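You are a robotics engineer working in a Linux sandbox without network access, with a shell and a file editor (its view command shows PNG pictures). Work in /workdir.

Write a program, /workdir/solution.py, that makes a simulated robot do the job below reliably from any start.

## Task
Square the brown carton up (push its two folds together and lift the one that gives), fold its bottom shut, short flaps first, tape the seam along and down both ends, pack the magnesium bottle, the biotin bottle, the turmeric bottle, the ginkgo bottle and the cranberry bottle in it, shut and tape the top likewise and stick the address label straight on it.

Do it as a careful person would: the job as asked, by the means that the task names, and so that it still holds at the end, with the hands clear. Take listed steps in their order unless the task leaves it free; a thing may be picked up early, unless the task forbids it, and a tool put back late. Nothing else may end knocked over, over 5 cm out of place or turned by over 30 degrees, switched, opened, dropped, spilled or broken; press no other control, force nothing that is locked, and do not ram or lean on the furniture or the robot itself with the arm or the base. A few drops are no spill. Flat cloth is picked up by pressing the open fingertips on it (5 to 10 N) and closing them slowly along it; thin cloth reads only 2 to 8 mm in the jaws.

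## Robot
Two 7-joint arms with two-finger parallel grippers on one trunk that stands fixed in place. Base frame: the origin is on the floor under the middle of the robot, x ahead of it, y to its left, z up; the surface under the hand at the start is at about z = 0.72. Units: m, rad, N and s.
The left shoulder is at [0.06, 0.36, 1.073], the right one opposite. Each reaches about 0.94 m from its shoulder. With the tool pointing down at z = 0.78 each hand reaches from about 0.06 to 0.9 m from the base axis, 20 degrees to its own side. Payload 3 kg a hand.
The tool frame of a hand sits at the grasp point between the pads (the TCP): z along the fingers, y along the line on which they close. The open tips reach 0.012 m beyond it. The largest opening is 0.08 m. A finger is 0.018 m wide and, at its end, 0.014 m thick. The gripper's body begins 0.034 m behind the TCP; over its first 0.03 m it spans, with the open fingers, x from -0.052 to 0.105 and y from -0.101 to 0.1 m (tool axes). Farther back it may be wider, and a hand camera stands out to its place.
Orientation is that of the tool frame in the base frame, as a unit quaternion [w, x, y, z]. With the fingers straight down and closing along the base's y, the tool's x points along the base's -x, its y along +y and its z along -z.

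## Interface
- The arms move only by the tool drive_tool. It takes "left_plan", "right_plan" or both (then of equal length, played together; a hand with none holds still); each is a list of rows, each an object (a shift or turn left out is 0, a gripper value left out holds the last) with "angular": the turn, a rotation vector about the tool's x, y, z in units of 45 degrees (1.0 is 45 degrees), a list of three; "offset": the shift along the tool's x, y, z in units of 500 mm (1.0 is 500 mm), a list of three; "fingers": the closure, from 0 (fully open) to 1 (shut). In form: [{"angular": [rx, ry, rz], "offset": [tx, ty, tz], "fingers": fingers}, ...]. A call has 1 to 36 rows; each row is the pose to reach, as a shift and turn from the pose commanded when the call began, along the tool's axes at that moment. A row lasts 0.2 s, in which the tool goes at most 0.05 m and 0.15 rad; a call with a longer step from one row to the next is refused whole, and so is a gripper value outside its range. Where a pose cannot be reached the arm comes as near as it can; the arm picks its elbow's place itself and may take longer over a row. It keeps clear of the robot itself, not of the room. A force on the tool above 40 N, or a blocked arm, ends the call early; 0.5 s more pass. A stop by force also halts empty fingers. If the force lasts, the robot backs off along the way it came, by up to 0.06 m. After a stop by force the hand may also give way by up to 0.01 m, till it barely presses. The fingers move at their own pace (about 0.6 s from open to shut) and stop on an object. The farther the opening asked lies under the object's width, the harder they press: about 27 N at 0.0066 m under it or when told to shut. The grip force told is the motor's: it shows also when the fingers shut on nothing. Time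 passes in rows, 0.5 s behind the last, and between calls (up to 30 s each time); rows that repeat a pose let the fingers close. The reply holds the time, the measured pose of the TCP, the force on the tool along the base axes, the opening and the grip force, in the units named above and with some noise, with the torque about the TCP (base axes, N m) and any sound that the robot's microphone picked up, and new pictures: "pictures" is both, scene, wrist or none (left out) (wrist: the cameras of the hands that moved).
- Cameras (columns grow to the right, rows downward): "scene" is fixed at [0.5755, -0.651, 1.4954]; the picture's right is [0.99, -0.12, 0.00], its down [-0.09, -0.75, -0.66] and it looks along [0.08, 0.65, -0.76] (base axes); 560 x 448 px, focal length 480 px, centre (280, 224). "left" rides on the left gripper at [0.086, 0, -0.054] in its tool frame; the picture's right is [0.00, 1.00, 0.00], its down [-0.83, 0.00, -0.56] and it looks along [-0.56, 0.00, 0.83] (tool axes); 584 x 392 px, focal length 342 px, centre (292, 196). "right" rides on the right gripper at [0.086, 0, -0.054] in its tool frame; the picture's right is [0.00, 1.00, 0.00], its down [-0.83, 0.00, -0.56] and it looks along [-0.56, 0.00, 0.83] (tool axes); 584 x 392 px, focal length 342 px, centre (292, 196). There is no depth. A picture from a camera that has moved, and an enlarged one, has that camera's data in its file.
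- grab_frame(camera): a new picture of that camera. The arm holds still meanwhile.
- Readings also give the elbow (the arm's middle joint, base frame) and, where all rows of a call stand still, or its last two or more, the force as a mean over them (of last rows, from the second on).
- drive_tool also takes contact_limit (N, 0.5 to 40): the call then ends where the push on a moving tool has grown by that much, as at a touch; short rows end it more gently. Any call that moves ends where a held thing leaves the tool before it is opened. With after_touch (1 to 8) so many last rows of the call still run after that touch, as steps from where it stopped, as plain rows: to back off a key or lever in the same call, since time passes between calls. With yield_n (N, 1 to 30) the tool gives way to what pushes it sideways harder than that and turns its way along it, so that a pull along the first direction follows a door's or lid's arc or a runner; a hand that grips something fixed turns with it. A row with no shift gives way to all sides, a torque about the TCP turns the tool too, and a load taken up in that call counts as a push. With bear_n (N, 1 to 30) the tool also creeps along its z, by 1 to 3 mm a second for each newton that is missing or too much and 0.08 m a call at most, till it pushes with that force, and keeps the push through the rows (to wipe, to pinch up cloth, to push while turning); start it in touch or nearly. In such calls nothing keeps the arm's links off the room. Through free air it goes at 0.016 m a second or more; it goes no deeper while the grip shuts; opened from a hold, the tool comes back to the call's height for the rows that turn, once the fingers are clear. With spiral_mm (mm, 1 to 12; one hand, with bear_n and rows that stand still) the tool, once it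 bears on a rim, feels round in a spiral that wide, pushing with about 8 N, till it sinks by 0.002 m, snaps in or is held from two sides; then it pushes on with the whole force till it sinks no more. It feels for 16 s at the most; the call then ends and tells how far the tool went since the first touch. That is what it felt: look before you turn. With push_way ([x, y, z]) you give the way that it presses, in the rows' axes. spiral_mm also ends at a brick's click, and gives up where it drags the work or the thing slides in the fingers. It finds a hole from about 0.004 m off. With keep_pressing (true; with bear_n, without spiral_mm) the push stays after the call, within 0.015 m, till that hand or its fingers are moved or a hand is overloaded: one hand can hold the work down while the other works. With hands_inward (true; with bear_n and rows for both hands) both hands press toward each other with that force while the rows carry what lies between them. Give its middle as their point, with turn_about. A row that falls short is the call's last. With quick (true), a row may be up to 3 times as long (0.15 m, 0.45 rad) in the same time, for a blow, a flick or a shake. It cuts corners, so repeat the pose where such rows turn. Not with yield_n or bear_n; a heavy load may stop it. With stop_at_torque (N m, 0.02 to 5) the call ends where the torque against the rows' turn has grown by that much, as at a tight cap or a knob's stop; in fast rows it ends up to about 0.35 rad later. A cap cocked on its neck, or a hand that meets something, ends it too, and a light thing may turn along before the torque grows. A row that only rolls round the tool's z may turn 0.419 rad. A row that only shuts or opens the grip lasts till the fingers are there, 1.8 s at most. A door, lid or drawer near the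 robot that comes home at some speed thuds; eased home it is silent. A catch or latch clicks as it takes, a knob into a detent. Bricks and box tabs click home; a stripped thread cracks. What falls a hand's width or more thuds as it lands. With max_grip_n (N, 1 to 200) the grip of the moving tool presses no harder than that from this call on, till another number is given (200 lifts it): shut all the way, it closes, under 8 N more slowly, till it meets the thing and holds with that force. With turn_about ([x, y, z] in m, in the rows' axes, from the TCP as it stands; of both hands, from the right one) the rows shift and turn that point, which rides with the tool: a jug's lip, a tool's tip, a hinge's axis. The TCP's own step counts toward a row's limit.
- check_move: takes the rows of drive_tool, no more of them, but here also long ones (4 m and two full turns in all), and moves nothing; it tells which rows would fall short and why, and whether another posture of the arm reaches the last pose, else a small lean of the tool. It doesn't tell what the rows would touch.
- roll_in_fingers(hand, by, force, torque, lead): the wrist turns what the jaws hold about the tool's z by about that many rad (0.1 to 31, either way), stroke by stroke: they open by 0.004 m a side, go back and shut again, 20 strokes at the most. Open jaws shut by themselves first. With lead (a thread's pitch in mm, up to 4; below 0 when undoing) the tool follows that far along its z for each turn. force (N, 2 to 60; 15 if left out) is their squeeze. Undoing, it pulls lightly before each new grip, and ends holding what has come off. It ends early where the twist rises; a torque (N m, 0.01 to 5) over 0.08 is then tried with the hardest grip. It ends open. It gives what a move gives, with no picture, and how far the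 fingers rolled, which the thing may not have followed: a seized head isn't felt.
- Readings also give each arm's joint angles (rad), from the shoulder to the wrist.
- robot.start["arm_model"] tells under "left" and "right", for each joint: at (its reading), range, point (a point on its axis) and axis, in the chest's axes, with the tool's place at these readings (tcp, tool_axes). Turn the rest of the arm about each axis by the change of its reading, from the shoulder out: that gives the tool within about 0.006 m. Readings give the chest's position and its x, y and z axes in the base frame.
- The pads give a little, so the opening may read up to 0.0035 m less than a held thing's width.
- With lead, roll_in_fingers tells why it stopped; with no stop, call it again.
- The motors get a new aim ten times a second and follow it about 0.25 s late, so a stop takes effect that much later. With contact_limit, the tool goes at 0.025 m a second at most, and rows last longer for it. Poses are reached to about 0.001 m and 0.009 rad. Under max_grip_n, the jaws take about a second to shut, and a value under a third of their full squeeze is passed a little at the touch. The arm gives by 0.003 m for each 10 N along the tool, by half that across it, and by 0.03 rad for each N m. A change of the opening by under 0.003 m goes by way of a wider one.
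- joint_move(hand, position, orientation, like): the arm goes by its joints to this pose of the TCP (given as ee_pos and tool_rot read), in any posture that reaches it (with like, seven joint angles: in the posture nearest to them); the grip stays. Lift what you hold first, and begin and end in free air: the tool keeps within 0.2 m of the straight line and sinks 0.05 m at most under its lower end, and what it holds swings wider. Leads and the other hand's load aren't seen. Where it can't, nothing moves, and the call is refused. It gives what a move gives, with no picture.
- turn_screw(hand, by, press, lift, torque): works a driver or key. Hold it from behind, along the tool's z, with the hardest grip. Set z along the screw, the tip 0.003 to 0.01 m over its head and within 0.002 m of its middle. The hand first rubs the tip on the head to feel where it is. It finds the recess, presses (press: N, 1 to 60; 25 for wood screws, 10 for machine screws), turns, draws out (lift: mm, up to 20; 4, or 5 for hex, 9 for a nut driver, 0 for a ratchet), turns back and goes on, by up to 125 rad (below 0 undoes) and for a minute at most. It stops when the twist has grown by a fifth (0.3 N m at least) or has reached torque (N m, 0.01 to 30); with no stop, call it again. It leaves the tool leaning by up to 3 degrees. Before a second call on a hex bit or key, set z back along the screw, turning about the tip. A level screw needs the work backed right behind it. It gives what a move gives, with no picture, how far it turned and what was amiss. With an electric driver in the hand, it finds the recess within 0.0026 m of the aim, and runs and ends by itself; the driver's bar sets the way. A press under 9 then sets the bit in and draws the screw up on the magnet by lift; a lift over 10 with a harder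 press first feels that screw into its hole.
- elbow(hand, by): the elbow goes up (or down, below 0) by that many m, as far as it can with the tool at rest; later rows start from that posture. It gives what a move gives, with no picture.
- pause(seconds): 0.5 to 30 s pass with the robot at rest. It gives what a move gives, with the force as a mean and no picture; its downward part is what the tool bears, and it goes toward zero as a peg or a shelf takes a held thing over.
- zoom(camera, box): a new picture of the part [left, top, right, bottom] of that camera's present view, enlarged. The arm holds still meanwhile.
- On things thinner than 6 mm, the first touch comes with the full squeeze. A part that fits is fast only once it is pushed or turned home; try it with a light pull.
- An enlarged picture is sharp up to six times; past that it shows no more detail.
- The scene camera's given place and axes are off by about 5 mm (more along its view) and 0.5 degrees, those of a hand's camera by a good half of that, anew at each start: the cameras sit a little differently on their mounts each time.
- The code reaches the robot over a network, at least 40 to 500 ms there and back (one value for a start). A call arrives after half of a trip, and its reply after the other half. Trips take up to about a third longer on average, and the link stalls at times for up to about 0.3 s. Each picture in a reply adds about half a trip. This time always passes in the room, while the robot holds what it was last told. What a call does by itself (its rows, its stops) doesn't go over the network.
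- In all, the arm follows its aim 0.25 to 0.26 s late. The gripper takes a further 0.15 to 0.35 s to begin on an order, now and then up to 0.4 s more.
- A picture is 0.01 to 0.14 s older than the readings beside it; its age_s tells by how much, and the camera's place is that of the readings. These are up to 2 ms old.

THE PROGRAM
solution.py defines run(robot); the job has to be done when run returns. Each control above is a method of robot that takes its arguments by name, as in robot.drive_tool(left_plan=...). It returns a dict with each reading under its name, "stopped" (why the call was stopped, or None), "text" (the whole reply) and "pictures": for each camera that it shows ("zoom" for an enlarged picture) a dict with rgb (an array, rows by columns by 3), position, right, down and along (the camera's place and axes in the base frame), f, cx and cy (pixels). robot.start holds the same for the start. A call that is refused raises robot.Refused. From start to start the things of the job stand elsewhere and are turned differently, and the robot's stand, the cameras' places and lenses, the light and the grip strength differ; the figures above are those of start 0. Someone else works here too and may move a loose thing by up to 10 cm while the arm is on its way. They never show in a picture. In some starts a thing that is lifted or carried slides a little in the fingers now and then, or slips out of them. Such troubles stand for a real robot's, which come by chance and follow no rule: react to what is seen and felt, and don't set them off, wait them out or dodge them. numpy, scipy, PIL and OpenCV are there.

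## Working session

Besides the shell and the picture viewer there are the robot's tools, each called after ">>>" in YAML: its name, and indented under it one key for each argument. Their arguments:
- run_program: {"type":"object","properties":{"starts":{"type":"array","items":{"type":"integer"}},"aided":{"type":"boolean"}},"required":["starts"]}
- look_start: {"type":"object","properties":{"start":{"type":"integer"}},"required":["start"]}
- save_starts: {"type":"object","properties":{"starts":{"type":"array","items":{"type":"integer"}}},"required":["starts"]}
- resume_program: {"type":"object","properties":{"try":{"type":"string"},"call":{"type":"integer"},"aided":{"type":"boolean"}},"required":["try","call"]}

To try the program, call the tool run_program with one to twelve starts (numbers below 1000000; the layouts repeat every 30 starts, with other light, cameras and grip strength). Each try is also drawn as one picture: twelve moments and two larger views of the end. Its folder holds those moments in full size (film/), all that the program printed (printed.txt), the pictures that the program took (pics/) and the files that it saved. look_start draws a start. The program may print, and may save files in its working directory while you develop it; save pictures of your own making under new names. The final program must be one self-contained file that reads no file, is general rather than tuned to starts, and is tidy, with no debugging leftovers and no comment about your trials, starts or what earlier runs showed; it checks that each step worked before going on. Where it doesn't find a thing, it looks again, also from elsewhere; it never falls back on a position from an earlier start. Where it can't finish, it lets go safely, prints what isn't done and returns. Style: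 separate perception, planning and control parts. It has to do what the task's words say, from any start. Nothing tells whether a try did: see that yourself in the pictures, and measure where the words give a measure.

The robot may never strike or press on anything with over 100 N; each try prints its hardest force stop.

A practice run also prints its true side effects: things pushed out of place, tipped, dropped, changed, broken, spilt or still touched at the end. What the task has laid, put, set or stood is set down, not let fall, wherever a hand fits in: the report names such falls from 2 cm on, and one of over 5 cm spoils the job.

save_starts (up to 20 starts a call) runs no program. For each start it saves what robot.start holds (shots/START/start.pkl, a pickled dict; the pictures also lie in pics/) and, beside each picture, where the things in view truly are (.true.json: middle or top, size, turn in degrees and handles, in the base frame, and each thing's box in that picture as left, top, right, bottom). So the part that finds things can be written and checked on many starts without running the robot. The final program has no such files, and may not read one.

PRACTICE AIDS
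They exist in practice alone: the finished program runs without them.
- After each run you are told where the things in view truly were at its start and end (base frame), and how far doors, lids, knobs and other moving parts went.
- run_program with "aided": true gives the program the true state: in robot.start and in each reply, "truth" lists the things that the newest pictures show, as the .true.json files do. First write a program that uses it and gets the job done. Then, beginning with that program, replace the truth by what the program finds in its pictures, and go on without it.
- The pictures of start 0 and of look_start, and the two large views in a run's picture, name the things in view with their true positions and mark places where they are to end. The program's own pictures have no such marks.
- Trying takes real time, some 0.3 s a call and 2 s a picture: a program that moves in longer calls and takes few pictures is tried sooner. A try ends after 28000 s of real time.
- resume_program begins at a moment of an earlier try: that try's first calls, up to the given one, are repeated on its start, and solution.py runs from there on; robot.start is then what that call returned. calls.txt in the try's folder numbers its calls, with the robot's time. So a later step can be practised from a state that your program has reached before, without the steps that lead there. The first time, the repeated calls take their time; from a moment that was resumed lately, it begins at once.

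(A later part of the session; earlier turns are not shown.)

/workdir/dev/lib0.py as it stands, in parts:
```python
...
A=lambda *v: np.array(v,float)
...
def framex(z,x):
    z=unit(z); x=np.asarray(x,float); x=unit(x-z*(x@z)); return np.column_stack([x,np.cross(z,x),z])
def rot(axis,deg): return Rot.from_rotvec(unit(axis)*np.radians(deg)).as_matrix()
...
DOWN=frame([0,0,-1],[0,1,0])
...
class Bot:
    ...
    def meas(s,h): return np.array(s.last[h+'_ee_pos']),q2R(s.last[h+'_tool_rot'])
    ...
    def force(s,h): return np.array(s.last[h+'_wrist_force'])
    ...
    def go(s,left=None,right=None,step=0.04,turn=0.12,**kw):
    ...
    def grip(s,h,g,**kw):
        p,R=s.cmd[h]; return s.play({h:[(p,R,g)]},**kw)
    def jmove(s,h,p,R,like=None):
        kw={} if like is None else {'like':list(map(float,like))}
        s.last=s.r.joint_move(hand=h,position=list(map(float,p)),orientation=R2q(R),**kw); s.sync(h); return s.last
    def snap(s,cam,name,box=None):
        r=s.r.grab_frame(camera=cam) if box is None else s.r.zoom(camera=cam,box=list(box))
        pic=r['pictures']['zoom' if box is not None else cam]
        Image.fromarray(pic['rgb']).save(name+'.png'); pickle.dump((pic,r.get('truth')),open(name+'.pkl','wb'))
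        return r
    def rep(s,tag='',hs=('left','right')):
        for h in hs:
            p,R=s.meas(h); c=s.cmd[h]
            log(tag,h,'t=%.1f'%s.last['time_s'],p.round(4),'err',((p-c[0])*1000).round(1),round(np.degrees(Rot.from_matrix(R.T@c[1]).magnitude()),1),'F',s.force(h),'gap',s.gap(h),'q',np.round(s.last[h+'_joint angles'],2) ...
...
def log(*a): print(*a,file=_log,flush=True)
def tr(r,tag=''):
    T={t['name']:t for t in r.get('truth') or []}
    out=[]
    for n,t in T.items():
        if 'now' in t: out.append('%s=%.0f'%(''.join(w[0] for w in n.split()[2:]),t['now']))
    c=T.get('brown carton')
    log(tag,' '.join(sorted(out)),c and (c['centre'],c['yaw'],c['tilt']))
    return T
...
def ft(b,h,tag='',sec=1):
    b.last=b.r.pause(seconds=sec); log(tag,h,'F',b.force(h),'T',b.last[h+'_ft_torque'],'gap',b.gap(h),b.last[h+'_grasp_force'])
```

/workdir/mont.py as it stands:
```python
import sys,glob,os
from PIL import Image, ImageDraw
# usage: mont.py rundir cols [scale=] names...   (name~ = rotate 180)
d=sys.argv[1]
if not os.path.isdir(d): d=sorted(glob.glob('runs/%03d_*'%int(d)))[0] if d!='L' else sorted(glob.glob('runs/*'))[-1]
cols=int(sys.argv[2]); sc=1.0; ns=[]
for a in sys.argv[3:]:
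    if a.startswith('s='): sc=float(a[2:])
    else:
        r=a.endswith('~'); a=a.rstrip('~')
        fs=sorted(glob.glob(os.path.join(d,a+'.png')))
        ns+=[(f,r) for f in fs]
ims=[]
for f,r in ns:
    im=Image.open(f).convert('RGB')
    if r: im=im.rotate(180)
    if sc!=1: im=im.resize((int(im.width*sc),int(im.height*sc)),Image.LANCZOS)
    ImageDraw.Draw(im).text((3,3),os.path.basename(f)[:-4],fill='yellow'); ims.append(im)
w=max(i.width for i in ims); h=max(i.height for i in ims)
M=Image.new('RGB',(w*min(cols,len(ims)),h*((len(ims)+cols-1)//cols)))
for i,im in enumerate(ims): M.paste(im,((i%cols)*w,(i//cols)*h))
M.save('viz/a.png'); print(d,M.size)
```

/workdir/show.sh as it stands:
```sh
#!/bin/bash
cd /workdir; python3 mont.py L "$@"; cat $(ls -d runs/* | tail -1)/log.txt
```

View /workdir/viz/a.png

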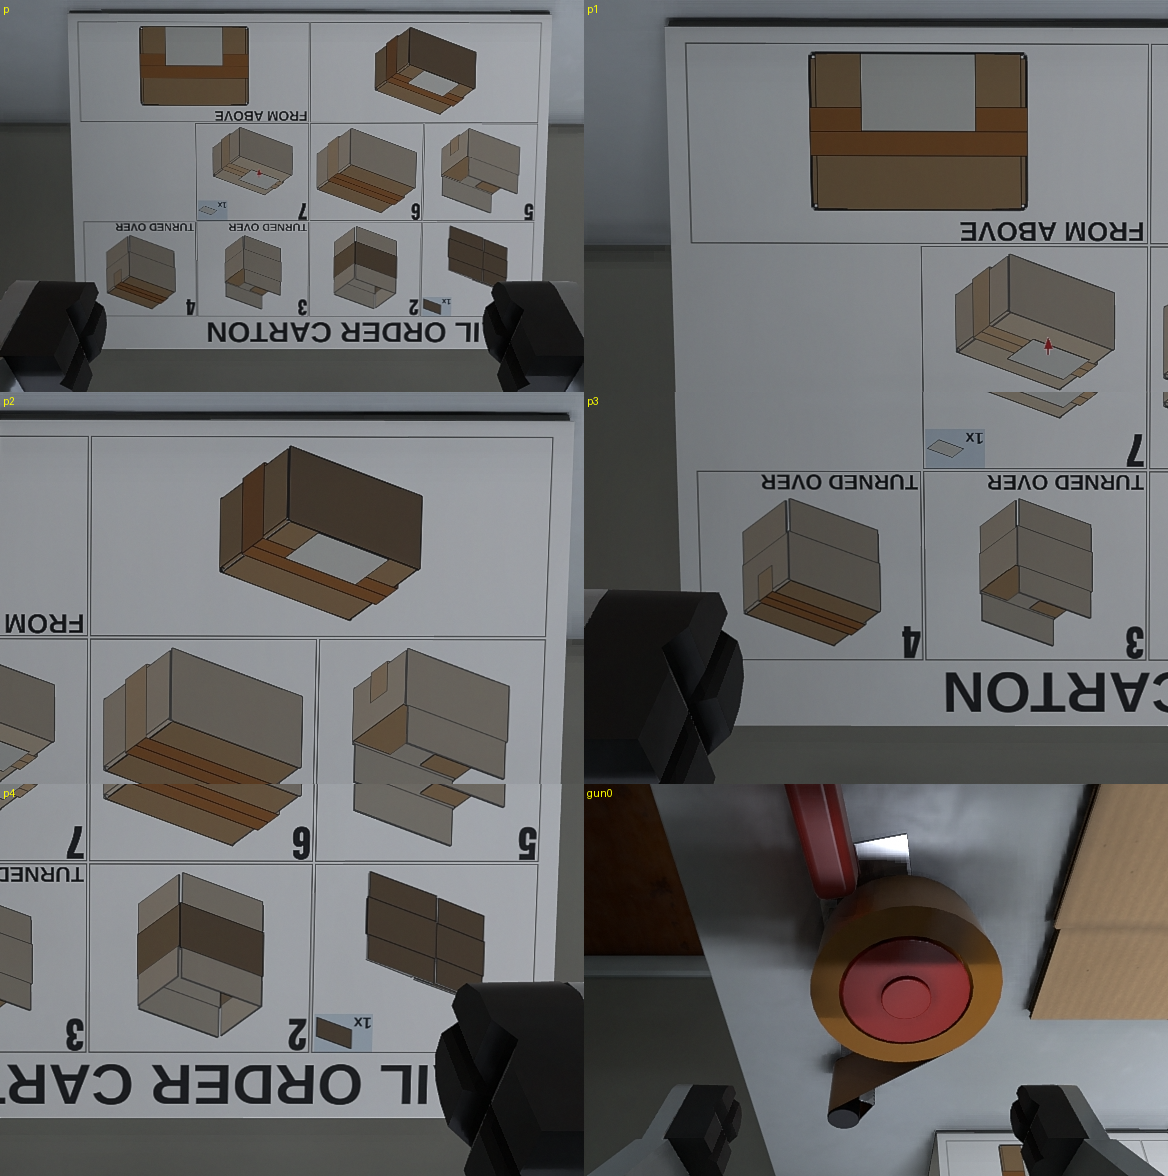

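```bash
cd /workdir; cat > dev/e1.py <<'EOF'
def run(robot):
    b=Bot(robot)
    x=0.637
    def tcp(edge,R): return edge-R@A(0.009,0,0.012)
    def settle(tg):
        for k in range(2):
            e={h:(tg[h]-b.meas(h)[0])*0.7 for h in tg}
            b.go(**{h:(b.cmd[h][0]+e[h],) for h in tg})
    yl,yr=0.006,-0.356
    RR=lambda t: rot(X,t)@rot(Z,-90)@DOWN
    RL=lambda t: rot(X,-t)@rot(Z,90)@DOWN
    pl=tcp(A(x,yl+0.003,0.7237),RL(7)); pr=tcp(A(x,yr-0.005,0.729),RR(10))
    b.go(left=(pl+0.15*Z,RL(7),0.0),right=(pr+0.15*Z,RR(10),0.0)); b.go(left=(pl+0.02*Z,),right=(pr+0.02*Z,))
    b.go(left=(pl,),right=(pr,),step=0.005); settle({'left':pl,'right':pr})
    cl,cr=b.cmd['left'][0],b.cmd['right'][0]
    el,er=cl-pl,cr-pr
    b.snap('scene','s0')
    out=[]; d0=None
    for k in np.arange(5,26,1.5):
        b.go(left=(cl-Y*0.001*k,),right=(cr+Y*0.001*k+Z*0.02*np.clip((k-8)/3,0,1),))
        d=b.meas('left')[0][1]-b.meas('right')[0][1]; F=(b.force('left')[1]-b.force('right')[1])/2
        log('%.1f/%.0f'%(d*1000,F)); tr(b.last)
        if d0 is None and F>5: d0=d
        if d0 and d<d0-0.003 or F>27 or b.last['stopped']: break
    pm,Rm=b.meas('left'); yA=(pm+Rm@A(0.009,0,0.012))[1]
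    log('yA',yA)
    for th in (20,25,30,35,40,45,50):
        t=np.radians(th); tl=np.interp(th,[20,50],[7,28]); F=np.interp(th,[20,30,50],[8,5.5,3.5])
        hl=max(0.0037,0.018*np.sin(np.radians(tl))+0.0015)
        yA-=0.002
        eL=A(x,yA-(hl-0.0037)/np.tan(t)*0.5-0.0006*F,0.72+hl)
        eR=A(x,yA-0.21-0.15*np.cos(t)+0.0006*F,0.7235+0.15*np.sin(t)+0.004)
        b.go(left=(tcp(eL,RL(tl))+el,RL(tl)),right=(tcp(eR,RR(10))+er,),step=0.005,turn=0.03)
        log(th,b.force('left'),b.force('right')); tr(b.last)
    b.snap('scene','s1')
    b.go(left=(b.cmd['left'][0]+A(0,0.0,0.0),),right=[(tcp(A(x,yA-0.21-0.15*np.cos(t),0.7235+0.15*np.sin(t)),RR(10)),) for t in [np.radians(18)]],step=0.008)
    b.go(left=(b.cmd['left'][0]+A(0,0.005,0.2),RL(0)),right=(b.cmd['right'][0]+A(0,-0.015,0),))
    tr(b.snap('scene','s2'))
    ft(b,'left',sec=10); tr(b.last)
EOF
cat dev/lib0.py dev/e1.py > solution.py
```

```text
(no output)
```

>>> resume_program:
  try: "runs/008_start18"
  call: 5
  aided: true

```text
start 18: the program ran to its end; ended at 53 s after 26 calls; force stops 0; side effects: none; picture: runs/018_start18/film.png
truly, at the start (base frame, m): brown carton middle [0.735, -0.06, 0.722], turned -90.0 degrees; magnesium bottle middle [0.625, 0.125, 0.764], turned -80.0 degrees; brown carton inside top [0.685, -0.06, 0.798], turned -90.0 degrees; biotin bottle middle [0.655, 0.21, 0.758], turned -105.0 degrees; turmeric bottle middle [0.715, 0.125, 0.763], turned -65.0 degrees; ginkgo bottle middle [0.755, 0.21, 0.761], turned -90.0 degrees; cranberry bottle middle [0.805, 0.125, 0.762], turned -98.0 degrees; address label middle [0.93, 0.165, 0.795], turned -90.0 degrees; brown carton back bottom flap middle [0.641, -0.21, 0.731], turned to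 0.0 degrees (shut 90.0, open 0.0); brown carton front bottom flap middle [0.641, -0.06, 0.722], turned to 0.0 degrees (shut 90.0, open 0.0); brown carton left bottom flap middle [0.645, -0.03, 0.728], turned to 0.0 degrees (shut 90.0, open 0.0); brown carton back wall middle [0.735, -0.21, 0.731], turned to 178.0 degrees (shut 90.0, open 0.0); brown carton right wall middle [0.735, -0.24, 0.724], turned to 2.0 degrees (shut 90.0, open 0.0); brown carton left wall middle [0.735, -0.03, 0.728], turned to 2.0 degrees (shut 90.0, open 0.0); display hook middle [0.721, 0.363, 0.755], turned -90.0 degrees; stand post middle [0.815, 0.375, 0.809], turned -90.0 degrees
truly, at the end (base frame, m): brown carton middle [0.637, -0.116, 0.722], turned -91.0 degrees; magnesium bottle middle [0.625, 0.125, 0.764], turned -80.0 degrees; brown carton inside top [0.587, -0.115, 0.798], turned -91.0 degrees; biotin bottle middle [0.655, 0.21, 0.758], turned -105.0 degrees; turmeric bottle middle [0.715, 0.125, 0.763], turned -65.0 degrees; ginkgo bottle middle [0.755, 0.21, 0.761], turned -90.0 degrees; cranberry bottle middle [0.805, 0.125, 0.762], turned -98.0 degrees; address label middle [0.93, 0.165, 0.795], turned -90.0 degrees; brown carton back wall middle [0.636, -0.257, 0.774], turned to 161.0 degrees (shut 90.0, open 0.0); brown carton right top flap middle [0.725, -0.293, 0.746], turned to -0.0 degrees (shut 90.0, open 0.0); brown carton back top flap middle [0.729, -0.258, 0.774], turned to 0.0 degrees (shut 90.0, open 0.0); brown carton back bottom flap middle [0.542, -0.256, 0.774], turned to 0.0 degrees (shut 90.0, open 0.0); red tape gun middle [0.779, -0.428, 0.749], turned 10.0 degrees; brown carton left wall middle [0.637, -0.081, 0.75], turned to 19.0 degrees (shut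 90.0, open 0.0); brown carton left bottom flap middle [0.547, -0.08, 0.75], turned to 0.1 degrees (shut 90.0, open 0.0); brown carton left top flap middle [0.727, -0.082, 0.75], turned to 0.1 degrees (shut 90.0, open 0.0)
truly, parts that move: brown carton back bottom flap turns from 90 (shut) to 0 (open) degrees: 0 at the start, 0 to 0 on the way, 0 at the end; brown carton front bottom flap turns from 90 (shut) to 0 (open) degrees: 0 at the start, 0 to 0.1 on the way, 0.1 at the end; brown carton left bottom flap turns from 90 (shut) to 0 (open) degrees: 0 at the start, 0 to 0.1 on the way, 0.1 at the end; brown carton back wall turns from 90 (shut) to 0 (open) degrees: 178 at the start, 125.3 to 178 on the way, 161 at the end; brown carton right wall turns from 90 (shut) to 0 (open) degrees: 2 at the start, 2 to 2 on the way, 2 at the end; brown carton left wall turns from 90 (shut) to 0 (open) degrees: 2 at the start, 2 to 54.7 on the way, 19 at the end; brown carton back top flap turns from 90 (shut) to 0 (open) degrees: 0 at the start, 0 to 0 on the way, 0 at the end; brown carton front top flap turns from 90 (shut) to 0 (open) degrees: 0 at the start, 0 to 0 on the way, 0 at the end
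```

```bash
cd /workdir; ./show.sh 3 s0 s1 s2
```

```text
runs/018_start18 (1680, 448)
380.9/1
 bbf=0 btf=0 bw=178 fbf=0 ftf=0 lbf=0 ltf=0 lw=2 ([0.64, -0.101, 0.722], -91.0, 0)
380.6/6
 bbf=0 btf=0 bw=178 fbf=0 ftf=0 lbf=0 ltf=0 lw=2 ([0.64, -0.102, 0.722], -91.0, 0)
380.7/8
 bbf=0 btf=0 bw=178 fbf=0 ftf=0 lbf=0 ltf=0 lw=2 ([0.64, -0.101, 0.722], -91.0, 0)
380.1/9
 bbf=0 btf=0 bw=178 fbf=0 ftf=0 lbf=0 ltf=0 lw=2 ([0.639, -0.102, 0.725], -91.0, 2)
378.8/12
 bbf=0 btf=0 bw=172 fbf=0 ftf=0 lbf=0 ltf=0 lw=8 ([0.64, -0.102, 0.723], -91.0, 1)
377.8/14
 bbf=0 btf=0 bw=170 fbf=0 ftf=0 lbf=0 ltf=0 lw=10 ([0.64, -0.103, 0.722], -91.0, 0)
377.7/16
 bbf=0 btf=0 bw=170 fbf=0 ftf=0 lbf=0 ltf=0 lw=10 ([0.64, -0.103, 0.722], -91.0, 0)
377.5/20
 bbf=0 btf=0 bw=170 fbf=0 ftf=0 lbf=0 ltf=0 lw=10 ([0.64, -0.103, 0.722], -91.0, 0)
yA 0.0015494921409181604
20 [-0.1 10.8  1.7] [ 1.1 -9.7  1.8]
 bbf=0 btf=0 bw=158 fbf=0 ftf=0 lbf=0 ltf=0 lw=22 ([0.64, -0.107, 0.722], -91.0, 0)
25 [-0.1  7.3  0.3] [ 0.3 -7.8  1.8]
 bbf=0 btf=0 bw=153 fbf=0 ftf=0 lbf=0 ltf=0 lw=27 ([0.639, -0.11, 0.722], -91.0, 0)
30 [ 0.8  6.8 -1.4] [ 0.4 -7.4  2.8]
 bbf=0 btf=0 bw=147 fbf=0 ftf=0 lbf=0 ltf=0 lw=33 ([0.639, -0.112, 0.723], -91.0, 0)
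35 [-0.1  5.4 -1.7] [ 0.5 -5.5  1.5]
 bbf=0 btf=0 bw=142 fbf=0 ftf=0 lbf=0 ltf=0 lw=38 ([0.639, -0.115, 0.723], -91.0, 1)
40 [-0.5  5.5  0.4] [ 0.1 -4.7  2.3]
 bbf=0 btf=0 bw=136 fbf=0 ftf=0 lbf=0 ltf=0 lw=44 ([0.64, -0.117, 0.724], -91.0, 1)
45 [ 0.   3.6 -1.6] [-0.1 -3.   0.8]
 bbf=0 btf=0 bw=131 fbf=0 ftf=0 lbf=0 ltf=0 lw=49 ([0.639, -0.12, 0.725], -91.0, 2)
50 [-0.3  2.5 -0.4] [-0.6 -2.1  1.2]
 bbf=0 btf=0 bw=125 fbf=0 ftf=0 lbf=0 ltf=0 lw=55 ([0.639, -0.123, 0.725], -91.0, 2)
 bbf=0 btf=0 bw=161 lbf=0 ltf=0 lw=19 rtf=-0 ([0.637, -0.116, 0.722], -91.0, 0)
 left F [0.  0.2 0. ] T [-0.02, 0.01, -0.01] gap 0.0 34.5
 bbf=0 btf=0 bw=161 lbf=0 ltf=0 lw=19 rtf=-0 ([0.637, -0.116, 0.722], -91.0, 0)
```

View /workdir/viz/a.png

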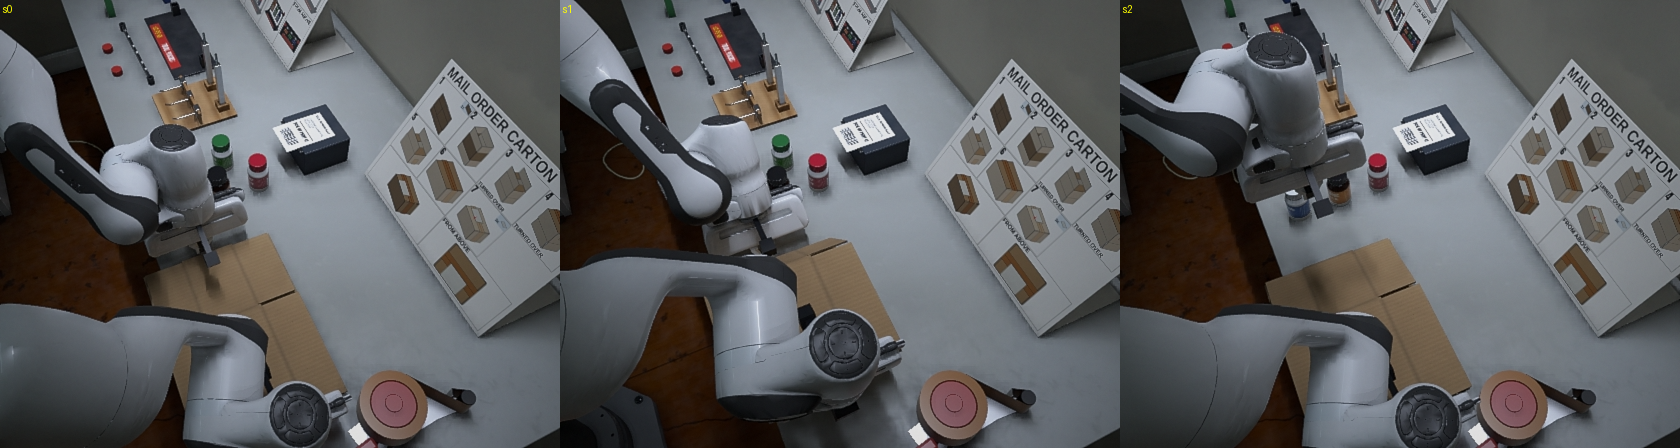

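```bash
cd /workdir; tail -4 runs/018_start18/calls.txt | cut -c1-150; cat > dev/e1.py <<'EOF'
def run(robot):
    b=Bot(robot)
    x=0.637; yA=-0.116+0.105; yB=yA-0.21
    def tcp(edge,R): return edge-R@A(0.009,0,0.012)
    RR=lambda t: rot(X,t)@rot(Z,-90)@DOWN
    RP=framex(X,Y)
    b.jmove('left',A(0.46,-0.10,0.80),RP,like=[1.13,1.08,0.05,1.74,-1.98,1.49,1.27])
    b.go(left=[(A(0.46,-0.17,0.722),RP,0.03),(A(0.525,-0.17,0.722),RP,0.03)])
    b.rep('pre',['left'])
    b.grip('left',0.0); b.rep('pinch',['left']); tr(b.snap('scene','s0'))
    def arc(th):
        t=np.radians(th); r=np.interp(th,[90,110],[0.15,0.135])
        e=A(x,yB-r*np.cos(t)-0.0034*np.sin(t),0.7235+r*np.sin(t)-0.0034*np.cos(t)-np.interp(th,[90,110],[0.015,0]))
        return (tcp(e,RR(0)),RR(0))
    cur=19
    for top,hold in [(70,0),(90,0),(110,0),(110,20),(130,0),(150,0)]:
        for th in list(range(cur,top,15))+[top]:
            b.go(right=[arc(a) for a in np.linspace(cur,th,3)],step=0.015); cur=th
        log('top',top,b.force('left'),b.force('right')); tr(b.last)
        if hold: ft(b,'right',sec=hold)
        if top>=130: b.snap('scene','s%d'%top)
        lo=max(19,top-85)
        b.go(right=[arc(a) for a in np.linspace(cur,lo,10)],step=0.015); cur=lo
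        tr(b.last,'  rest'); log(b.force('right'))
    ft(b,'left',sec=20); tr(b.snap('scene','s9'))
EOF
cat dev/lib0.py dev/e1.py > solution.py
```

```text
28 39.6 s drive_tool
29 41.8 s drive_tool
30 42.0 s grab_frame
31 53.0 s pause
```

>>> resume_program:
  try: "runs/018_start18"
  call: 31
  aided: true

```text
start 18: the program ran to its end; ended at 198 s after 57 calls; force stops 2, the hardest at 57 N; side effects: order carton right is still touched; order carton front bottom is still touched; picture: runs/019_start18/film.png
truly, at the start (base frame, m): brown carton middle [0.735, -0.06, 0.722], turned -90.0 degrees; magnesium bottle middle [0.625, 0.125, 0.764], turned -80.0 degrees; brown carton inside top [0.685, -0.06, 0.798], turned -90.0 degrees; biotin bottle middle [0.655, 0.21, 0.758], turned -105.0 degrees; turmeric bottle middle [0.715, 0.125, 0.763], turned -65.0 degrees; ginkgo bottle middle [0.755, 0.21, 0.761], turned -90.0 degrees; cranberry bottle middle [0.805, 0.125, 0.762], turned -98.0 degrees; address label middle [0.93, 0.165, 0.795], turned -90.0 degrees; brown carton back bottom flap middle [0.641, -0.21, 0.731], turned to 0.0 degrees (shut 90.0, open 0.0); brown carton front bottom flap middle [0.641, -0.06, 0.722], turned to 0.0 degrees (shut 90.0, open 0.0); brown carton left bottom flap middle [0.645, -0.03, 0.728], turned to 0.0 degrees (shut 90.0, open 0.0); brown carton back wall middle [0.735, -0.21, 0.731], turned to 178.0 degrees (shut 90.0, open 0.0); brown carton right wall middle [0.735, -0.24, 0.724], turned to 2.0 degrees (shut 90.0, open 0.0); brown carton left wall middle [0.735, -0.03, 0.728], turned to 2.0 degrees (shut 90.0, open 0.0); display hook middle [0.721, 0.363, 0.755], turned -90.0 degrees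; stand post middle [0.815, 0.375, 0.809], turned -90.0 degrees
truly, at the end (base frame, m): brown carton middle [0.641, -0.102, 0.722], turned -88.0 degrees; magnesium bottle middle [0.625, 0.125, 0.764], turned -80.0 degrees; brown carton inside top [0.591, -0.104, 0.798], turned -88.0 degrees; biotin bottle middle [0.655, 0.21, 0.758], turned -105.0 degrees; turmeric bottle middle [0.715, 0.125, 0.763], turned -65.0 degrees; ginkgo bottle middle [0.755, 0.21, 0.761], turned -90.0 degrees; cranberry bottle middle [0.805, 0.125, 0.762], turned -98.0 degrees; address label middle [0.93, 0.165, 0.795], turned -90.0 degrees; brown carton front bottom flap middle [0.547, -0.106, 0.722], turned to 0.0 degrees (shut 90.0, open 0.0); brown carton right bottom flap middle [0.553, -0.159, 0.778], turned to -0.0 degrees (shut 90.0, open 0.0); brown carton right wall middle [0.643, -0.155, 0.778], turned to 135.0 degrees (shut 90.0, open 0.0); brown carton right top flap middle [0.733, -0.152, 0.778], turned to -0.0 degrees (shut 90.0, open 0.0); brown carton back wall middle [0.636, 0.004, 0.831], turned to 45.0 degrees (shut 90.0, open 0.0); brown carton front top flap middle [0.734, -0.098, 0.722], turned to 0.2 degrees (shut 90.0, open 0.0); brown carton back top flap middle [0.73, 0.008, 0.831], turned to 0.0 degrees (shut 90.0, open 0.0); brown carton back bottom flap middle [0.542, 0.0, 0.831], turned to 0.0 degrees (shut 90.0, open 0.0)
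truly, parts that move: brown carton back bottom flap turns from 90 (shut) to 0 (open) degrees: 0 at the start, 0 to 0 on the way, 0 at the end; brown carton front bottom flap turns from 90 (shut) to 0 (open) degrees: 0 at the start, -0.2 to 0.1 on the way, 0 at the end; brown carton left bottom flap turns from 90 (shut) to 0 (open) degrees: 0 at the start, 0 to 0.1 on the way, 0 at the end; brown carton back wall turns from 90 (shut) to 0 (open) degrees: 178 at the start, 45 to 178 on the way, 45 at the end; brown carton right wall turns from 90 (shut) to 0 (open) degrees: 2 at the start, 2 to 135 on the way, 135 at the end; brown carton left wall turns from 90 (shut) to 0 (open) degrees: 2 at the start, 2 to 129.3 on the way, 75 at the end; brown carton back top flap turns from 90 (shut) to 0 (open) degrees: 0 at the start, 0 to 0 on the way, 0 at the end; brown carton front top flap turns from 90 (shut) to 0 (open) degrees: 0 at the start, 0 to 0.2 on the way, 0.2 at the end
```

```bash
cd /workdir; ./show.sh 2 s0 s130 s150 s9 | cut -c1-200
```

```text
runs/019_start18 (1120, 896)
pre left t=58.6 [ 0.5248 -0.1693  0.7216] err [-0.2  0.7 -0.4] 0.1 F [-0.5  0.4  0.2] gap 0.0298 q [ 1.22  1.19 -0.16  1.52 -1.89  1.28  1.21]
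pinch left t=60.1 [ 0.5249 -0.1693  0.7219] err [-0.1  0.7 -0.1] 0.1 F [-0.5 -0.4  0.9] gap 0.0029 q [ 1.22  1.19 -0.16  1.52 -1.89  1.28  1.21]
 bbf=0 btf=0 bw=161 fbf=0 lbf=0 lw=19 rtf=-0 ([0.637, -0.116, 0.722], -91.0, 0)
top 70 [-1.2  3.   0.5] [ 0.8 -3.6  4.6]
 bbf=0 btf=0 bw=112 fbf=0 ftf=0 lbf=0 lw=68 rtf=-0 ([0.636, -0.114, 0.722], -90.0, 0)
  rest bbf=0 btf=0 bw=156 fbf=0 lbf=0 lw=24 rtf=-0 ([0.637, -0.115, 0.722], -90.0, 0)
[ 0.2 -0.2  0.7]
top 90 [-0.1  1.8 -0.5] [-1.  -1.   0.1]
 bbf=0 btf=0 bw=91 fbf=-0 ftf=0 lbf=0 lw=89 rtf=-0 ([0.636, -0.114, 0.722], -90.0, 0)
  rest bbf=0 btf=0 bw=146 fbf=-0 lbf=0 lw=34 rtf=-0 ([0.637, -0.115, 0.722], -90.0, 0)
[ 0.9 -0.6 -0.1]
top 110 [-0.7  1.1  0. ] [ 0.4 -0.8  0.2]
 bbf=0 btf=0 bw=71 fbf=-0 ftf=0 lbf=0 lw=109 rtf=-0 ([0.636, -0.114, 0.722], -90.0, 0)
  rest bbf=0 btf=0 bw=137 fbf=0 lbf=0 lw=43 rtf=-0 ([0.636, -0.114, 0.722], -90.0, 0)
[ 0.2 -0.3 -0.1]
top 110 [1.  0.9 0.4] [ 0.5 -0.5  0.6]
 bbf=0 btf=0 bw=71 fbf=-0 ftf=0 lbf=0 lw=109 rtf=-0 ([0.636, -0.114, 0.722], -90.0, 0)
 right F [ 0.1 -1.6 -0.3] T [0.0, 0.02, 0.02] gap 0.0 35.2
  rest bbf=0 btf=0 bw=137 fbf=0 lbf=0 lw=43 rtf=-0 ([0.636, -0.114, 0.722], -90.0, 0)
[-0.1 -0.7  0.2]
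top 130 [ 0.4 -0.5  0.1] [-0.6 -1.   1. ]
 bbf=0 btf=0 bw=51 fbf=-0 ftf=0 ltf=0 lw=129 rtf=-0 ([0.636, -0.114, 0.722], -90.0, 0)
  rest bbf=0 bw=105 fbf=-0 lbf=0 lw=75 rbf=-0 rtf=-0 rw=75 ([0.636, -0.114, 0.722], -90.0, 0)
[-0.1 -0.6  0.1]
TEXT ['stopped in row 5 (right hand): the force on the tool passed its limit at 56 N (the readings are from after the stop); the commande']
top 150 [1.9 1.6 0.1] [-1.3 -1.   0.2]
 bbf=0 btf=0 bw=45 fbf=-0 ftf=0 rbf=-0 rtf=-0 rw=135 ([0.64, -0.105, 0.722], -88.0, 0)
TEXT ['stopped in row 4 (right hand): the force on the tool passed its limit at 57 N (the readings are from after the stop); the commande']
  rest bbf=0 btf=0 bw=45 fbf=0 ftf=0 rbf=-0 rtf=-0 rw=135 ([0.64, -0.102, 0.722], -88.0, 0)
[ 1.2 -1.3  3.2]
 left F [-1.4  1.2  0.1] T [-0.02, 0.03, 0.11] gap 0.0029 44.8
 bbf=0 btf=0 bw=45 fbf=0 ftf=0 rbf=-0 rtf=-0 rw=135 ([0.641, -0.102, 0.722], -88.0, 0)
```

View /workdir/viz/a.png

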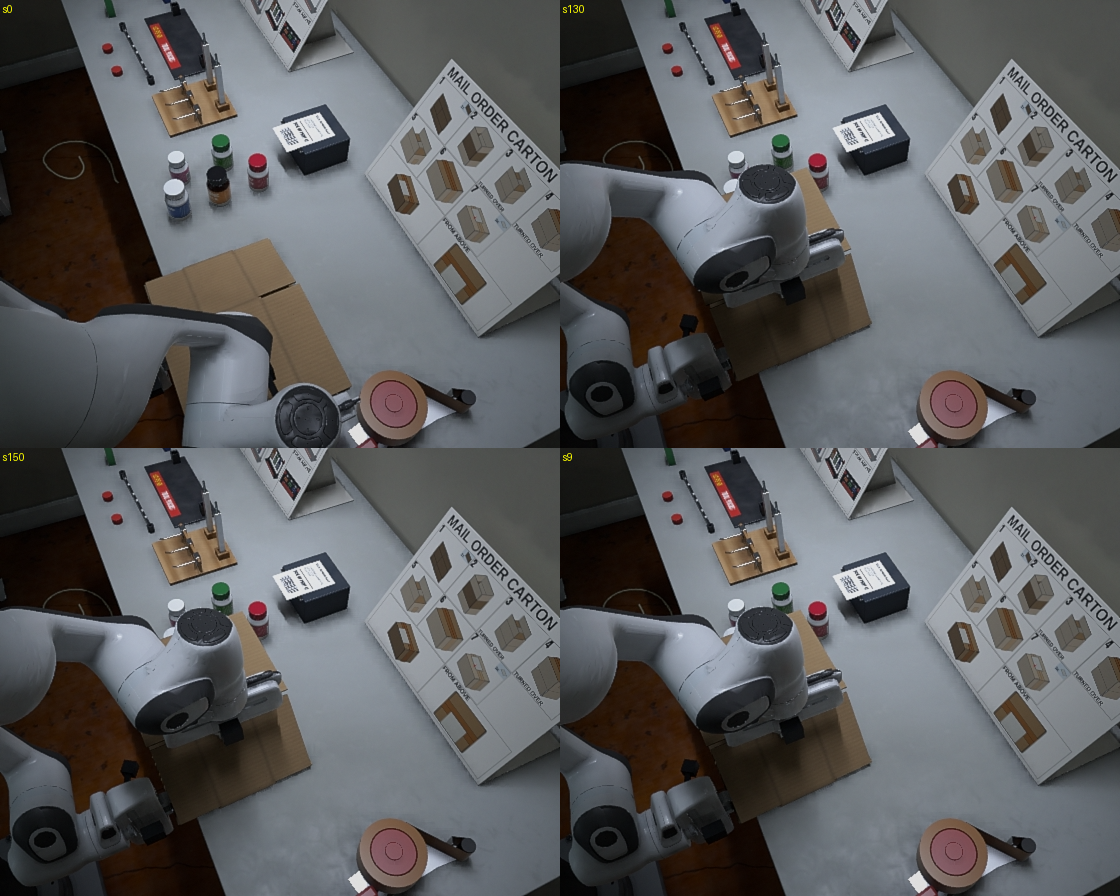

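```bash
cd /workdir; sed -n 32,38p runs/019_start18/calls.txt | cut -c1-150; cat > dev/e1.py <<'EOF'
def run(robot):
    b=Bot(robot)
    x=0.637; yA=-0.116+0.105; yB=yA-0.21
    def tcp(edge,R): return edge-R@A(0.009,0,0.012)
    RR=lambda t: rot(X,t)@rot(Z,-90)@DOWN
    RP=framex(X,Y)
    b.jmove('left',A(0.46,-0.10,0.80),RP,like=[1.13,1.08,0.05,1.74,-1.98,1.49,1.27])
    b.go(left=[(A(0.46,-0.15,0.722),RP,0.03),(A(0.525,-0.15,0.722),RP,0.03)])
    b.grip('left',0.0)
    def arc(th):
        t=np.radians(th); r=np.interp(th,[90,110],[0.15,0.135])
        e=A(x,yB-r*np.cos(t)-0.0034*np.sin(t),0.7235+r*np.sin(t)-0.0034*np.cos(t)-np.interp(th,[90,110],[0.015,0]))
        return (tcp(e,RR(0)),RR(0))
    b.snap('scene','s0')
    b.go(right=[arc(a) for a in np.linspace(19,125,16)],step=0.02); tr(b.last); cur=125
    for top in (131,133,135,136.5):
        b.go(right=[arc(a) for a in np.linspace(cur,top,6)],step=0.02); tr(b.last,'top'); log(b.force('left'),b.force('right'))
        b.go(right=[arc(a) for a in np.linspace(top,70,8)],step=0.02); cur=70;  tr(b.last,' rest')
    b.go(right=[(A(0.62,-0.33,0.95),),(A(0.55,-0.4,1.1),)])
    tr(b.snap('scene','s1'))
    ways=[]
    for a in np.linspace(0,90,13)[1:]:
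        Rr=rot(Y,a); tip=A(np.interp(a,[0,15,90],[0.768,0.768,0.60]),-0.15,0.722-0.002*a/90)
        ways.append((tip+Rr@A(-0.243,0,0),Rr@RP))
    for k in range(0,12,4):
        b.go(left=ways[k:k+4]); b.rep('up',['left']); tr(b.snap('scene','s2%d'%k))
    b.grip('left',0.03); tr(b.last)
    b.go(left=(b.cmd['left'][0]+0.1*Z,)); tr(b.snap('scene','s3'))
EOF
cat dev/lib0.py dev/e1.py > solution.py
```

```text
32 56.6 s joint_move
33 58.6 s drive_tool
34 60.1 s drive_tool
35 60.4 s grab_frame
36 62.3 s drive_tool
37 64.0 s drive_tool
38 65.8 s drive_tool
```

>>> resume_program:
  try: "runs/018_start18"
  call: 31
  aided: true

```text
start 18: the program ran to its end; ended at 105 s after 24 calls; force stops 0; side effects: none; picture: runs/020_start18/film.png
truly, at the start (base frame, m): brown carton middle [0.735, -0.06, 0.722], turned -90.0 degrees; magnesium bottle middle [0.625, 0.125, 0.764], turned -80.0 degrees; brown carton inside top [0.685, -0.06, 0.798], turned -90.0 degrees; biotin bottle middle [0.655, 0.21, 0.758], turned -105.0 degrees; turmeric bottle middle [0.715, 0.125, 0.763], turned -65.0 degrees; ginkgo bottle middle [0.755, 0.21, 0.761], turned -90.0 degrees; cranberry bottle middle [0.805, 0.125, 0.762], turned -98.0 degrees; address label middle [0.93, 0.165, 0.795], turned -90.0 degrees; brown carton back bottom flap middle [0.641, -0.21, 0.731], turned to 0.0 degrees (shut 90.0, open 0.0); brown carton front bottom flap middle [0.641, -0.06, 0.722], turned to 0.0 degrees (shut 90.0, open 0.0); brown carton left bottom flap middle [0.645, -0.03, 0.728], turned to 0.0 degrees (shut 90.0, open 0.0); brown carton back wall middle [0.735, -0.21, 0.731], turned to 178.0 degrees (shut 90.0, open 0.0); brown carton right wall middle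 [0.735, -0.24, 0.724], turned to 2.0 degrees (shut 90.0, open 0.0); brown carton left wall middle [0.735, -0.03, 0.728], turned to 2.0 degrees (shut 90.0, open 0.0); display hook middle [0.721, 0.363, 0.755], turned -90.0 degrees; stand post middle [0.815, 0.375, 0.809], turned -90.0 degrees
truly, at the end (base frame, m): magnesium bottle middle [0.625, 0.125, 0.764], turned -80.0 degrees; brown carton inside top [0.677, -0.115, 0.901], turned -90.0 degrees; biotin bottle middle [0.655, 0.21, 0.758], turned -105.0 degrees; turmeric bottle middle [0.715, 0.125, 0.763], turned -65.0 degrees; ginkgo bottle middle [0.755, 0.21, 0.761], turned -90.0 degrees; cranberry bottle middle [0.805, 0.125, 0.762], turned -98.0 degrees; address label middle [0.93, 0.165, 0.795], turned -90.0 degrees; brown carton right bottom flap middle [0.677, -0.228, 0.941], turned to -0.0 degrees (shut 90.0, open 0.0); brown carton back bottom flap middle [0.753, -0.128, 0.945], turned to 0.0 degrees (shut 90.0, open 0.0); brown carton left bottom flap middle [0.677, -0.015, 0.941], turned to 0.0 degrees (shut 90.0, open 0.0); brown carton right wall middle [0.677, -0.228, 0.851], turned to 84.7 degrees (shut 90.0, open 0.0); brown carton left wall middle [0.677, -0.015, 0.851], turned to 84.7 degrees (shut 90.0, open 0.0); brown carton back wall middle [0.753, -0.128, 0.851], turned to 95.3 degrees (shut 90.0, open 0.0); brown carton left top flap middle [0.677, -0.015, 0.762], turned to 0.0 degrees (shut 90.0, open 0.0); brown carton back top flap middle [0.753, -0.128, 0.758], turned to 0.0 degrees (shut 90.0, open 0.0); red tape gun middle [0.779, -0.428, 0.749], turned 10.0 degrees
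truly, parts that move: brown carton back bottom flap turns from 90 (shut) to 0 (open) degrees: 0 at the start, 0 to 0 on the way, 0 at the end; brown carton front bottom flap turns from 90 (shut) to 0 (open) degrees: 0 at the start, -0.2 to 0.1 on the way, 0 at the end; brown carton left bottom flap turns from 90 (shut) to 0 (open) degrees: 0 at the start, 0 to 0.1 on the way, 0 at the end; brown carton back wall turns from 90 (shut) to 0 (open) degrees: 178 at the start, 45 to 178 on the way, 95.3 at the end; brown carton right wall turns from 90 (shut) to 0 (open) degrees: 2 at the start, 2 to 86.4 on the way, 84.7 at the end; brown carton left wall turns from 90 (shut) to 0 (open) degrees: 2 at the start, 2 to 135 on the way, 84.7 at the end; brown carton right top flap turns from 90 (shut) to 0 (open) degrees: -0 at the start, -0 to -0 on the way, -0 at the end; brown carton back top flap turns from 90 (shut) to 0 (open) degrees: 0 at the start, 0 to 0 on the way, 0 at the end
```

```bash
cd /workdir; ./show.sh 3 s=0.8 s1 's2*' s3 | cut -c1-200; tail -1 $(ls -d runs/* | tail -1)/calls.txt
```

```text
runs/020_start18 (1344, 716)
 bbf=0 btf=0 bw=54 fbf=-0 ftf=0 lbf=0 ltf=0 lw=126 None
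top bbf=0 btf=0 bw=49 fbf=-0 ftf=0 lbf=0 ltf=0 lw=131 None
[-0.9  1.1  0.6] [-1.  -0.9  0.4]
 rest bbf=0 btf=0 bw=105 fbf=-0 ftf=0 lbf=0 ltf=0 lw=75 None
top bbf=0 btf=0 bw=47 fbf=-0 ftf=0 lbf=0 ltf=0 lw=133 None
[-0.1 -0.2  0.4] [ 0.  -1.5  0. ]
 rest bbf=0 btf=0 bw=100 fbf=-0 ftf=0 lbf=0 ltf=0 lw=80 None
top bbf=0 btf=0 bw=45 fbf=-0 ftf=0 lbf=0 ltf=0 lw=135 None
[1.2 1.4 0.2] [-0.1 -1.3  0.7]
 rest bbf=0 btf=0 bw=96 fbf=-0 ftf=0 lbf=0 ltf=0 lw=84 None
top bbf=0 btf=0 bw=45 fbf=-0 ftf=0 lbf=0 ltf=0 lw=135 None
[1.  2.7 0.8] [-0.5 -5.5  7.1]
 rest bbf=0 btf=0 bw=93 fbf=-0 ftf=0 lbf=0 ltf=0 lw=87 None
 bbf=0 btf=0 bw=94 ftf=0 lbf=0 ltf=0 lw=86 rtf=-0 rw=86 None
up left t=95.6 [ 0.5242 -0.15    0.8418] err [ 0.2  0.  -1. ] 0.3 F [ 0.5 -0.6 -0.3] gap 0.0029 q [ 1.02  0.68 -0.07  1.84 -1.71  0.77  0.86]
 bbf=0 btf=0 bw=95 lbf=0 ltf=0 lw=85 rbf=-0 rtf=-0 rw=85 None
up left t=98.5 [ 0.5456 -0.1492  0.9306] err [-0.1  0.8 -0.5] 0.2 F [ 0.  -0.3  0.8] gap 0.0029 q [ 0.68  0.52  0.2   1.8  -0.88  0.64 -0.07]
 bbf=0 btf=0 bw=95 lbf=0 ltf=0 lw=85 rbf=-0 rtf=-0 rw=85 None
up left t=101.3 [ 0.6001 -0.1495  0.9632] err [0.1 0.5 0.2] 0.2 F [ 0.3 -0.3  0.4] gap 0.0029 q [ 0.46  0.77  0.43  1.27 -0.32  1.17 -0.66]
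 bbf=0 btf=0 bw=95 lbf=0 ltf=0 lw=85 rbf=-0 rw=85 None
 bbf=0 btf=0 bw=95 lbf=0 ltf=0 lw=85 rbf=-0 rw=85 None
 bbf=0 btf=0 bw=95 lbf=0 ltf=0 lw=85 rbf=-0 rw=85 None
55 104.9 s grab_frame
```

View /workdir/viz/a.png

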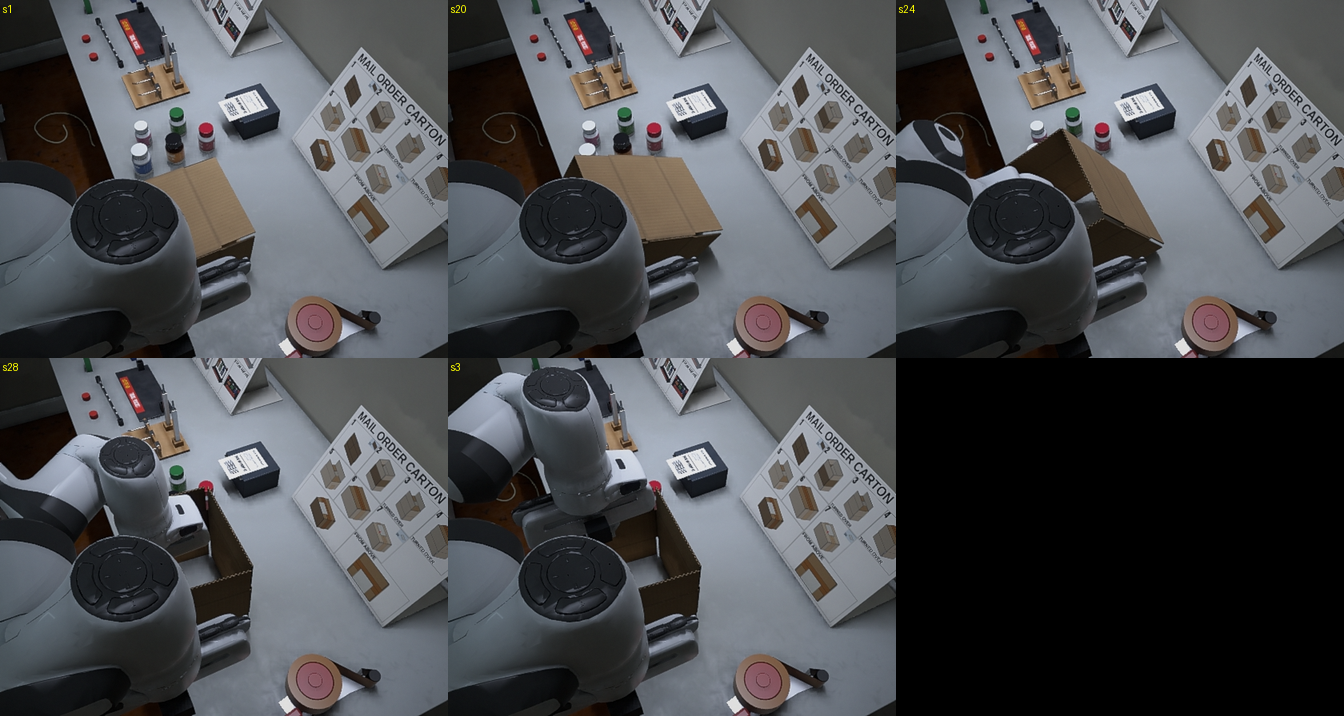

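```bash
cd /workdir; cat > dev/e1.py <<'EOF'
def run(robot):
    b=Bot(robot)
    xc,yc,zp=0.677,-0.1215,0.903
    S={'left':1,'right':-1}
    def pose(h,r,a,tau):
        s=S[h]; t=np.radians(tau); a=np.radians(a)
        R=framex(A(0,-s*np.cos(t),-np.sin(t)),Z)
        e=A(xc,yc+s*(0.105-r*np.sin(a)+0.0034*np.cos(a)),zp+r*np.cos(a)+0.0034*np.sin(a))
        lower=np.degrees(a)>tau
        return (e-R@A(-0.009 if lower else 0.009,0,0.012),R,0.0)
    for h in S:
        p,R,g=pose(h,0.06,-15,20)
        b.go(**{h:(A(0.6,yc+S[h]*0.25,1.1),None,0.0)})
        b.jmove(h,p+A(0,S[h]*0.04,0.06),R); b.rep('',[h])
    b.go(**{h:pose(h,0.06,-15,20) for h in S}); tr(b.snap('scene','s0'))
    rr=lambda a: np.interp(a,[20,45,90,130],[0.06,0.04,0.026,0.02])
    tt=lambda a: np.interp(a,[90,130],[20,48])
    lo=-15
    for top in (15,30,45,70,90,105,120,132):
        b.go(**{h:[pose(h,rr(a),a,tt(a)) for a in np.linspace(lo,top,8)] for h in S},step=0.01)
        tr(b.last,'top%d'%top); log(b.force('left'),b.force('right'))
        if top==90: b.snap('scene','s1')
        lo=max(-15,top-80)
        b.go(**{h:[pose(h,rr(a),a,tt(a)) for a in np.linspace(top,lo,6)] for h in S},step=0.02)
        tr(b.last,'  rest')
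    b.go(**{h:(b.cmd[h][0]+A(0,S[h]*0.08,0.05),) for h in S}); tr(b.snap('scene','s2'))
EOF
cat dev/lib0.py dev/e1.py > solution.py
```

```text
(no output)
```

>>> resume_program:
  try: "runs/020_start18"
  call: 55
  aided: true

```text
start 18: the program ran to its end; ended at 161 s after 25 calls; force stops 0; side effects: none; picture: runs/021_start18/film.png
truly, at the start (base frame, m): brown carton middle [0.735, -0.06, 0.722], turned -90.0 degrees; magnesium bottle middle [0.625, 0.125, 0.764], turned -80.0 degrees; brown carton inside top [0.685, -0.06, 0.798], turned -90.0 degrees; biotin bottle middle [0.655, 0.21, 0.758], turned -105.0 degrees; turmeric bottle middle [0.715, 0.125, 0.763], turned -65.0 degrees; ginkgo bottle middle [0.755, 0.21, 0.761], turned -90.0 degrees; cranberry bottle middle [0.805, 0.125, 0.762], turned -98.0 degrees; address label middle [0.93, 0.165, 0.795], turned -90.0 degrees; brown carton back bottom flap middle [0.641, -0.21, 0.731], turned to 0.0 degrees (shut 90.0, open 0.0); brown carton front bottom flap middle [0.641, -0.06, 0.722], turned to 0.0 degrees (shut 90.0, open 0.0); brown carton left bottom flap middle [0.645, -0.03, 0.728], turned to 0.0 degrees (shut 90.0, open 0.0); brown carton back wall middle [0.735, -0.21, 0.731], turned to 178.0 degrees (shut 90.0, open 0.0); brown carton right wall middle [0.735, -0.24, 0.724], turned to 2.0 degrees (shut 90.0, open 0.0); brown carton left wall middle [0.735, -0.03, 0.728], turned to 2.0 degrees (shut 90.0, open 0.0); display hook middle [0.721, 0.363, 0.755], turned -90.0 degrees; stand post middle [0.815, 0.375, 0.809], turned -90.0 degrees
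truly, at the end (base frame, m): brown carton middle [0.603, -0.122, 0.851], turned -87.0 degrees; magnesium bottle middle [0.625, 0.125, 0.764], turned -80.0 degrees; brown carton inside top [0.68, -0.118, 0.901], turned -87.0 degrees; biotin bottle middle [0.655, 0.21, 0.758], turned -105.0 degrees; turmeric bottle middle [0.715, 0.125, 0.763], turned -65.0 degrees; ginkgo bottle middle [0.755, 0.21, 0.761], turned -90.0 degrees; cranberry bottle middle [0.805, 0.125, 0.762], turned -98.0 degrees; address label middle [0.93, 0.165, 0.795], turned -90.0 degrees; brown carton left bottom flap middle [0.675, -0.048, 0.922], turned to 61.4 degrees (shut 90.0, open 0.0); brown carton right bottom flap middle [0.685, -0.195, 0.922], turned to 61.1 degrees (shut 90.0, open 0.0); brown carton left wall middle [0.675, -0.015, 0.851], turned to 87.3 degrees (shut 90.0, open 0.0); brown carton right wall middle [0.685, -0.228, 0.851], turned to 87.3 degrees (shut 90.0, open 0.0); brown carton front bottom flap middle [0.602, -0.122, 0.945], turned to -1.2 degrees (shut 90.0, open 0.0); brown carton back bottom flap middle [0.758, -0.121, 0.945], turned to -1.1 degrees (shut 90.0, open 0.0); brown carton back wall middle [0.757, -0.121, 0.851], turned to 92.7 degrees (shut 90.0, open 0.0); brown carton left top flap middle [0.675, -0.015, 0.762], turned to 0.0 degrees (shut 90.0, open 0.0)
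truly, parts that move: brown carton back bottom flap turns from 90 (shut) to 0 (open) degrees: 0 at the start, -1.8 to 0 on the way, -1.1 at the end; brown carton front bottom flap turns from 90 (shut) to 0 (open) degrees: 0 at the start, -1.5 to 0.4 on the way, -1.2 at the end; brown carton left bottom flap turns from 90 (shut) to 0 (open) degrees: 0 at the start, 0 to 118.5 on the way, 61.4 at the end; brown carton back wall turns from 90 (shut) to 0 (open) degrees: 178 at the start, 45 to 178 on the way, 92.7 at the end; brown carton right wall turns from 90 (shut) to 0 (open) degrees: 2 at the start, 2 to 90.4 on the way, 87.3 at the end; brown carton left wall turns from 90 (shut) to 0 (open) degrees: 2 at the start, 2 to 135 on the way, 87.3 at the end; brown carton right top flap turns from 90 (shut) to 0 (open) degrees: -0 at the start, -0 to -0 on the way, -0 at the end; brown carton back top flap turns from 90 (shut) to 0 (open) degrees: 0 at the start, 0 to 0 on the way, 0 at the end
```

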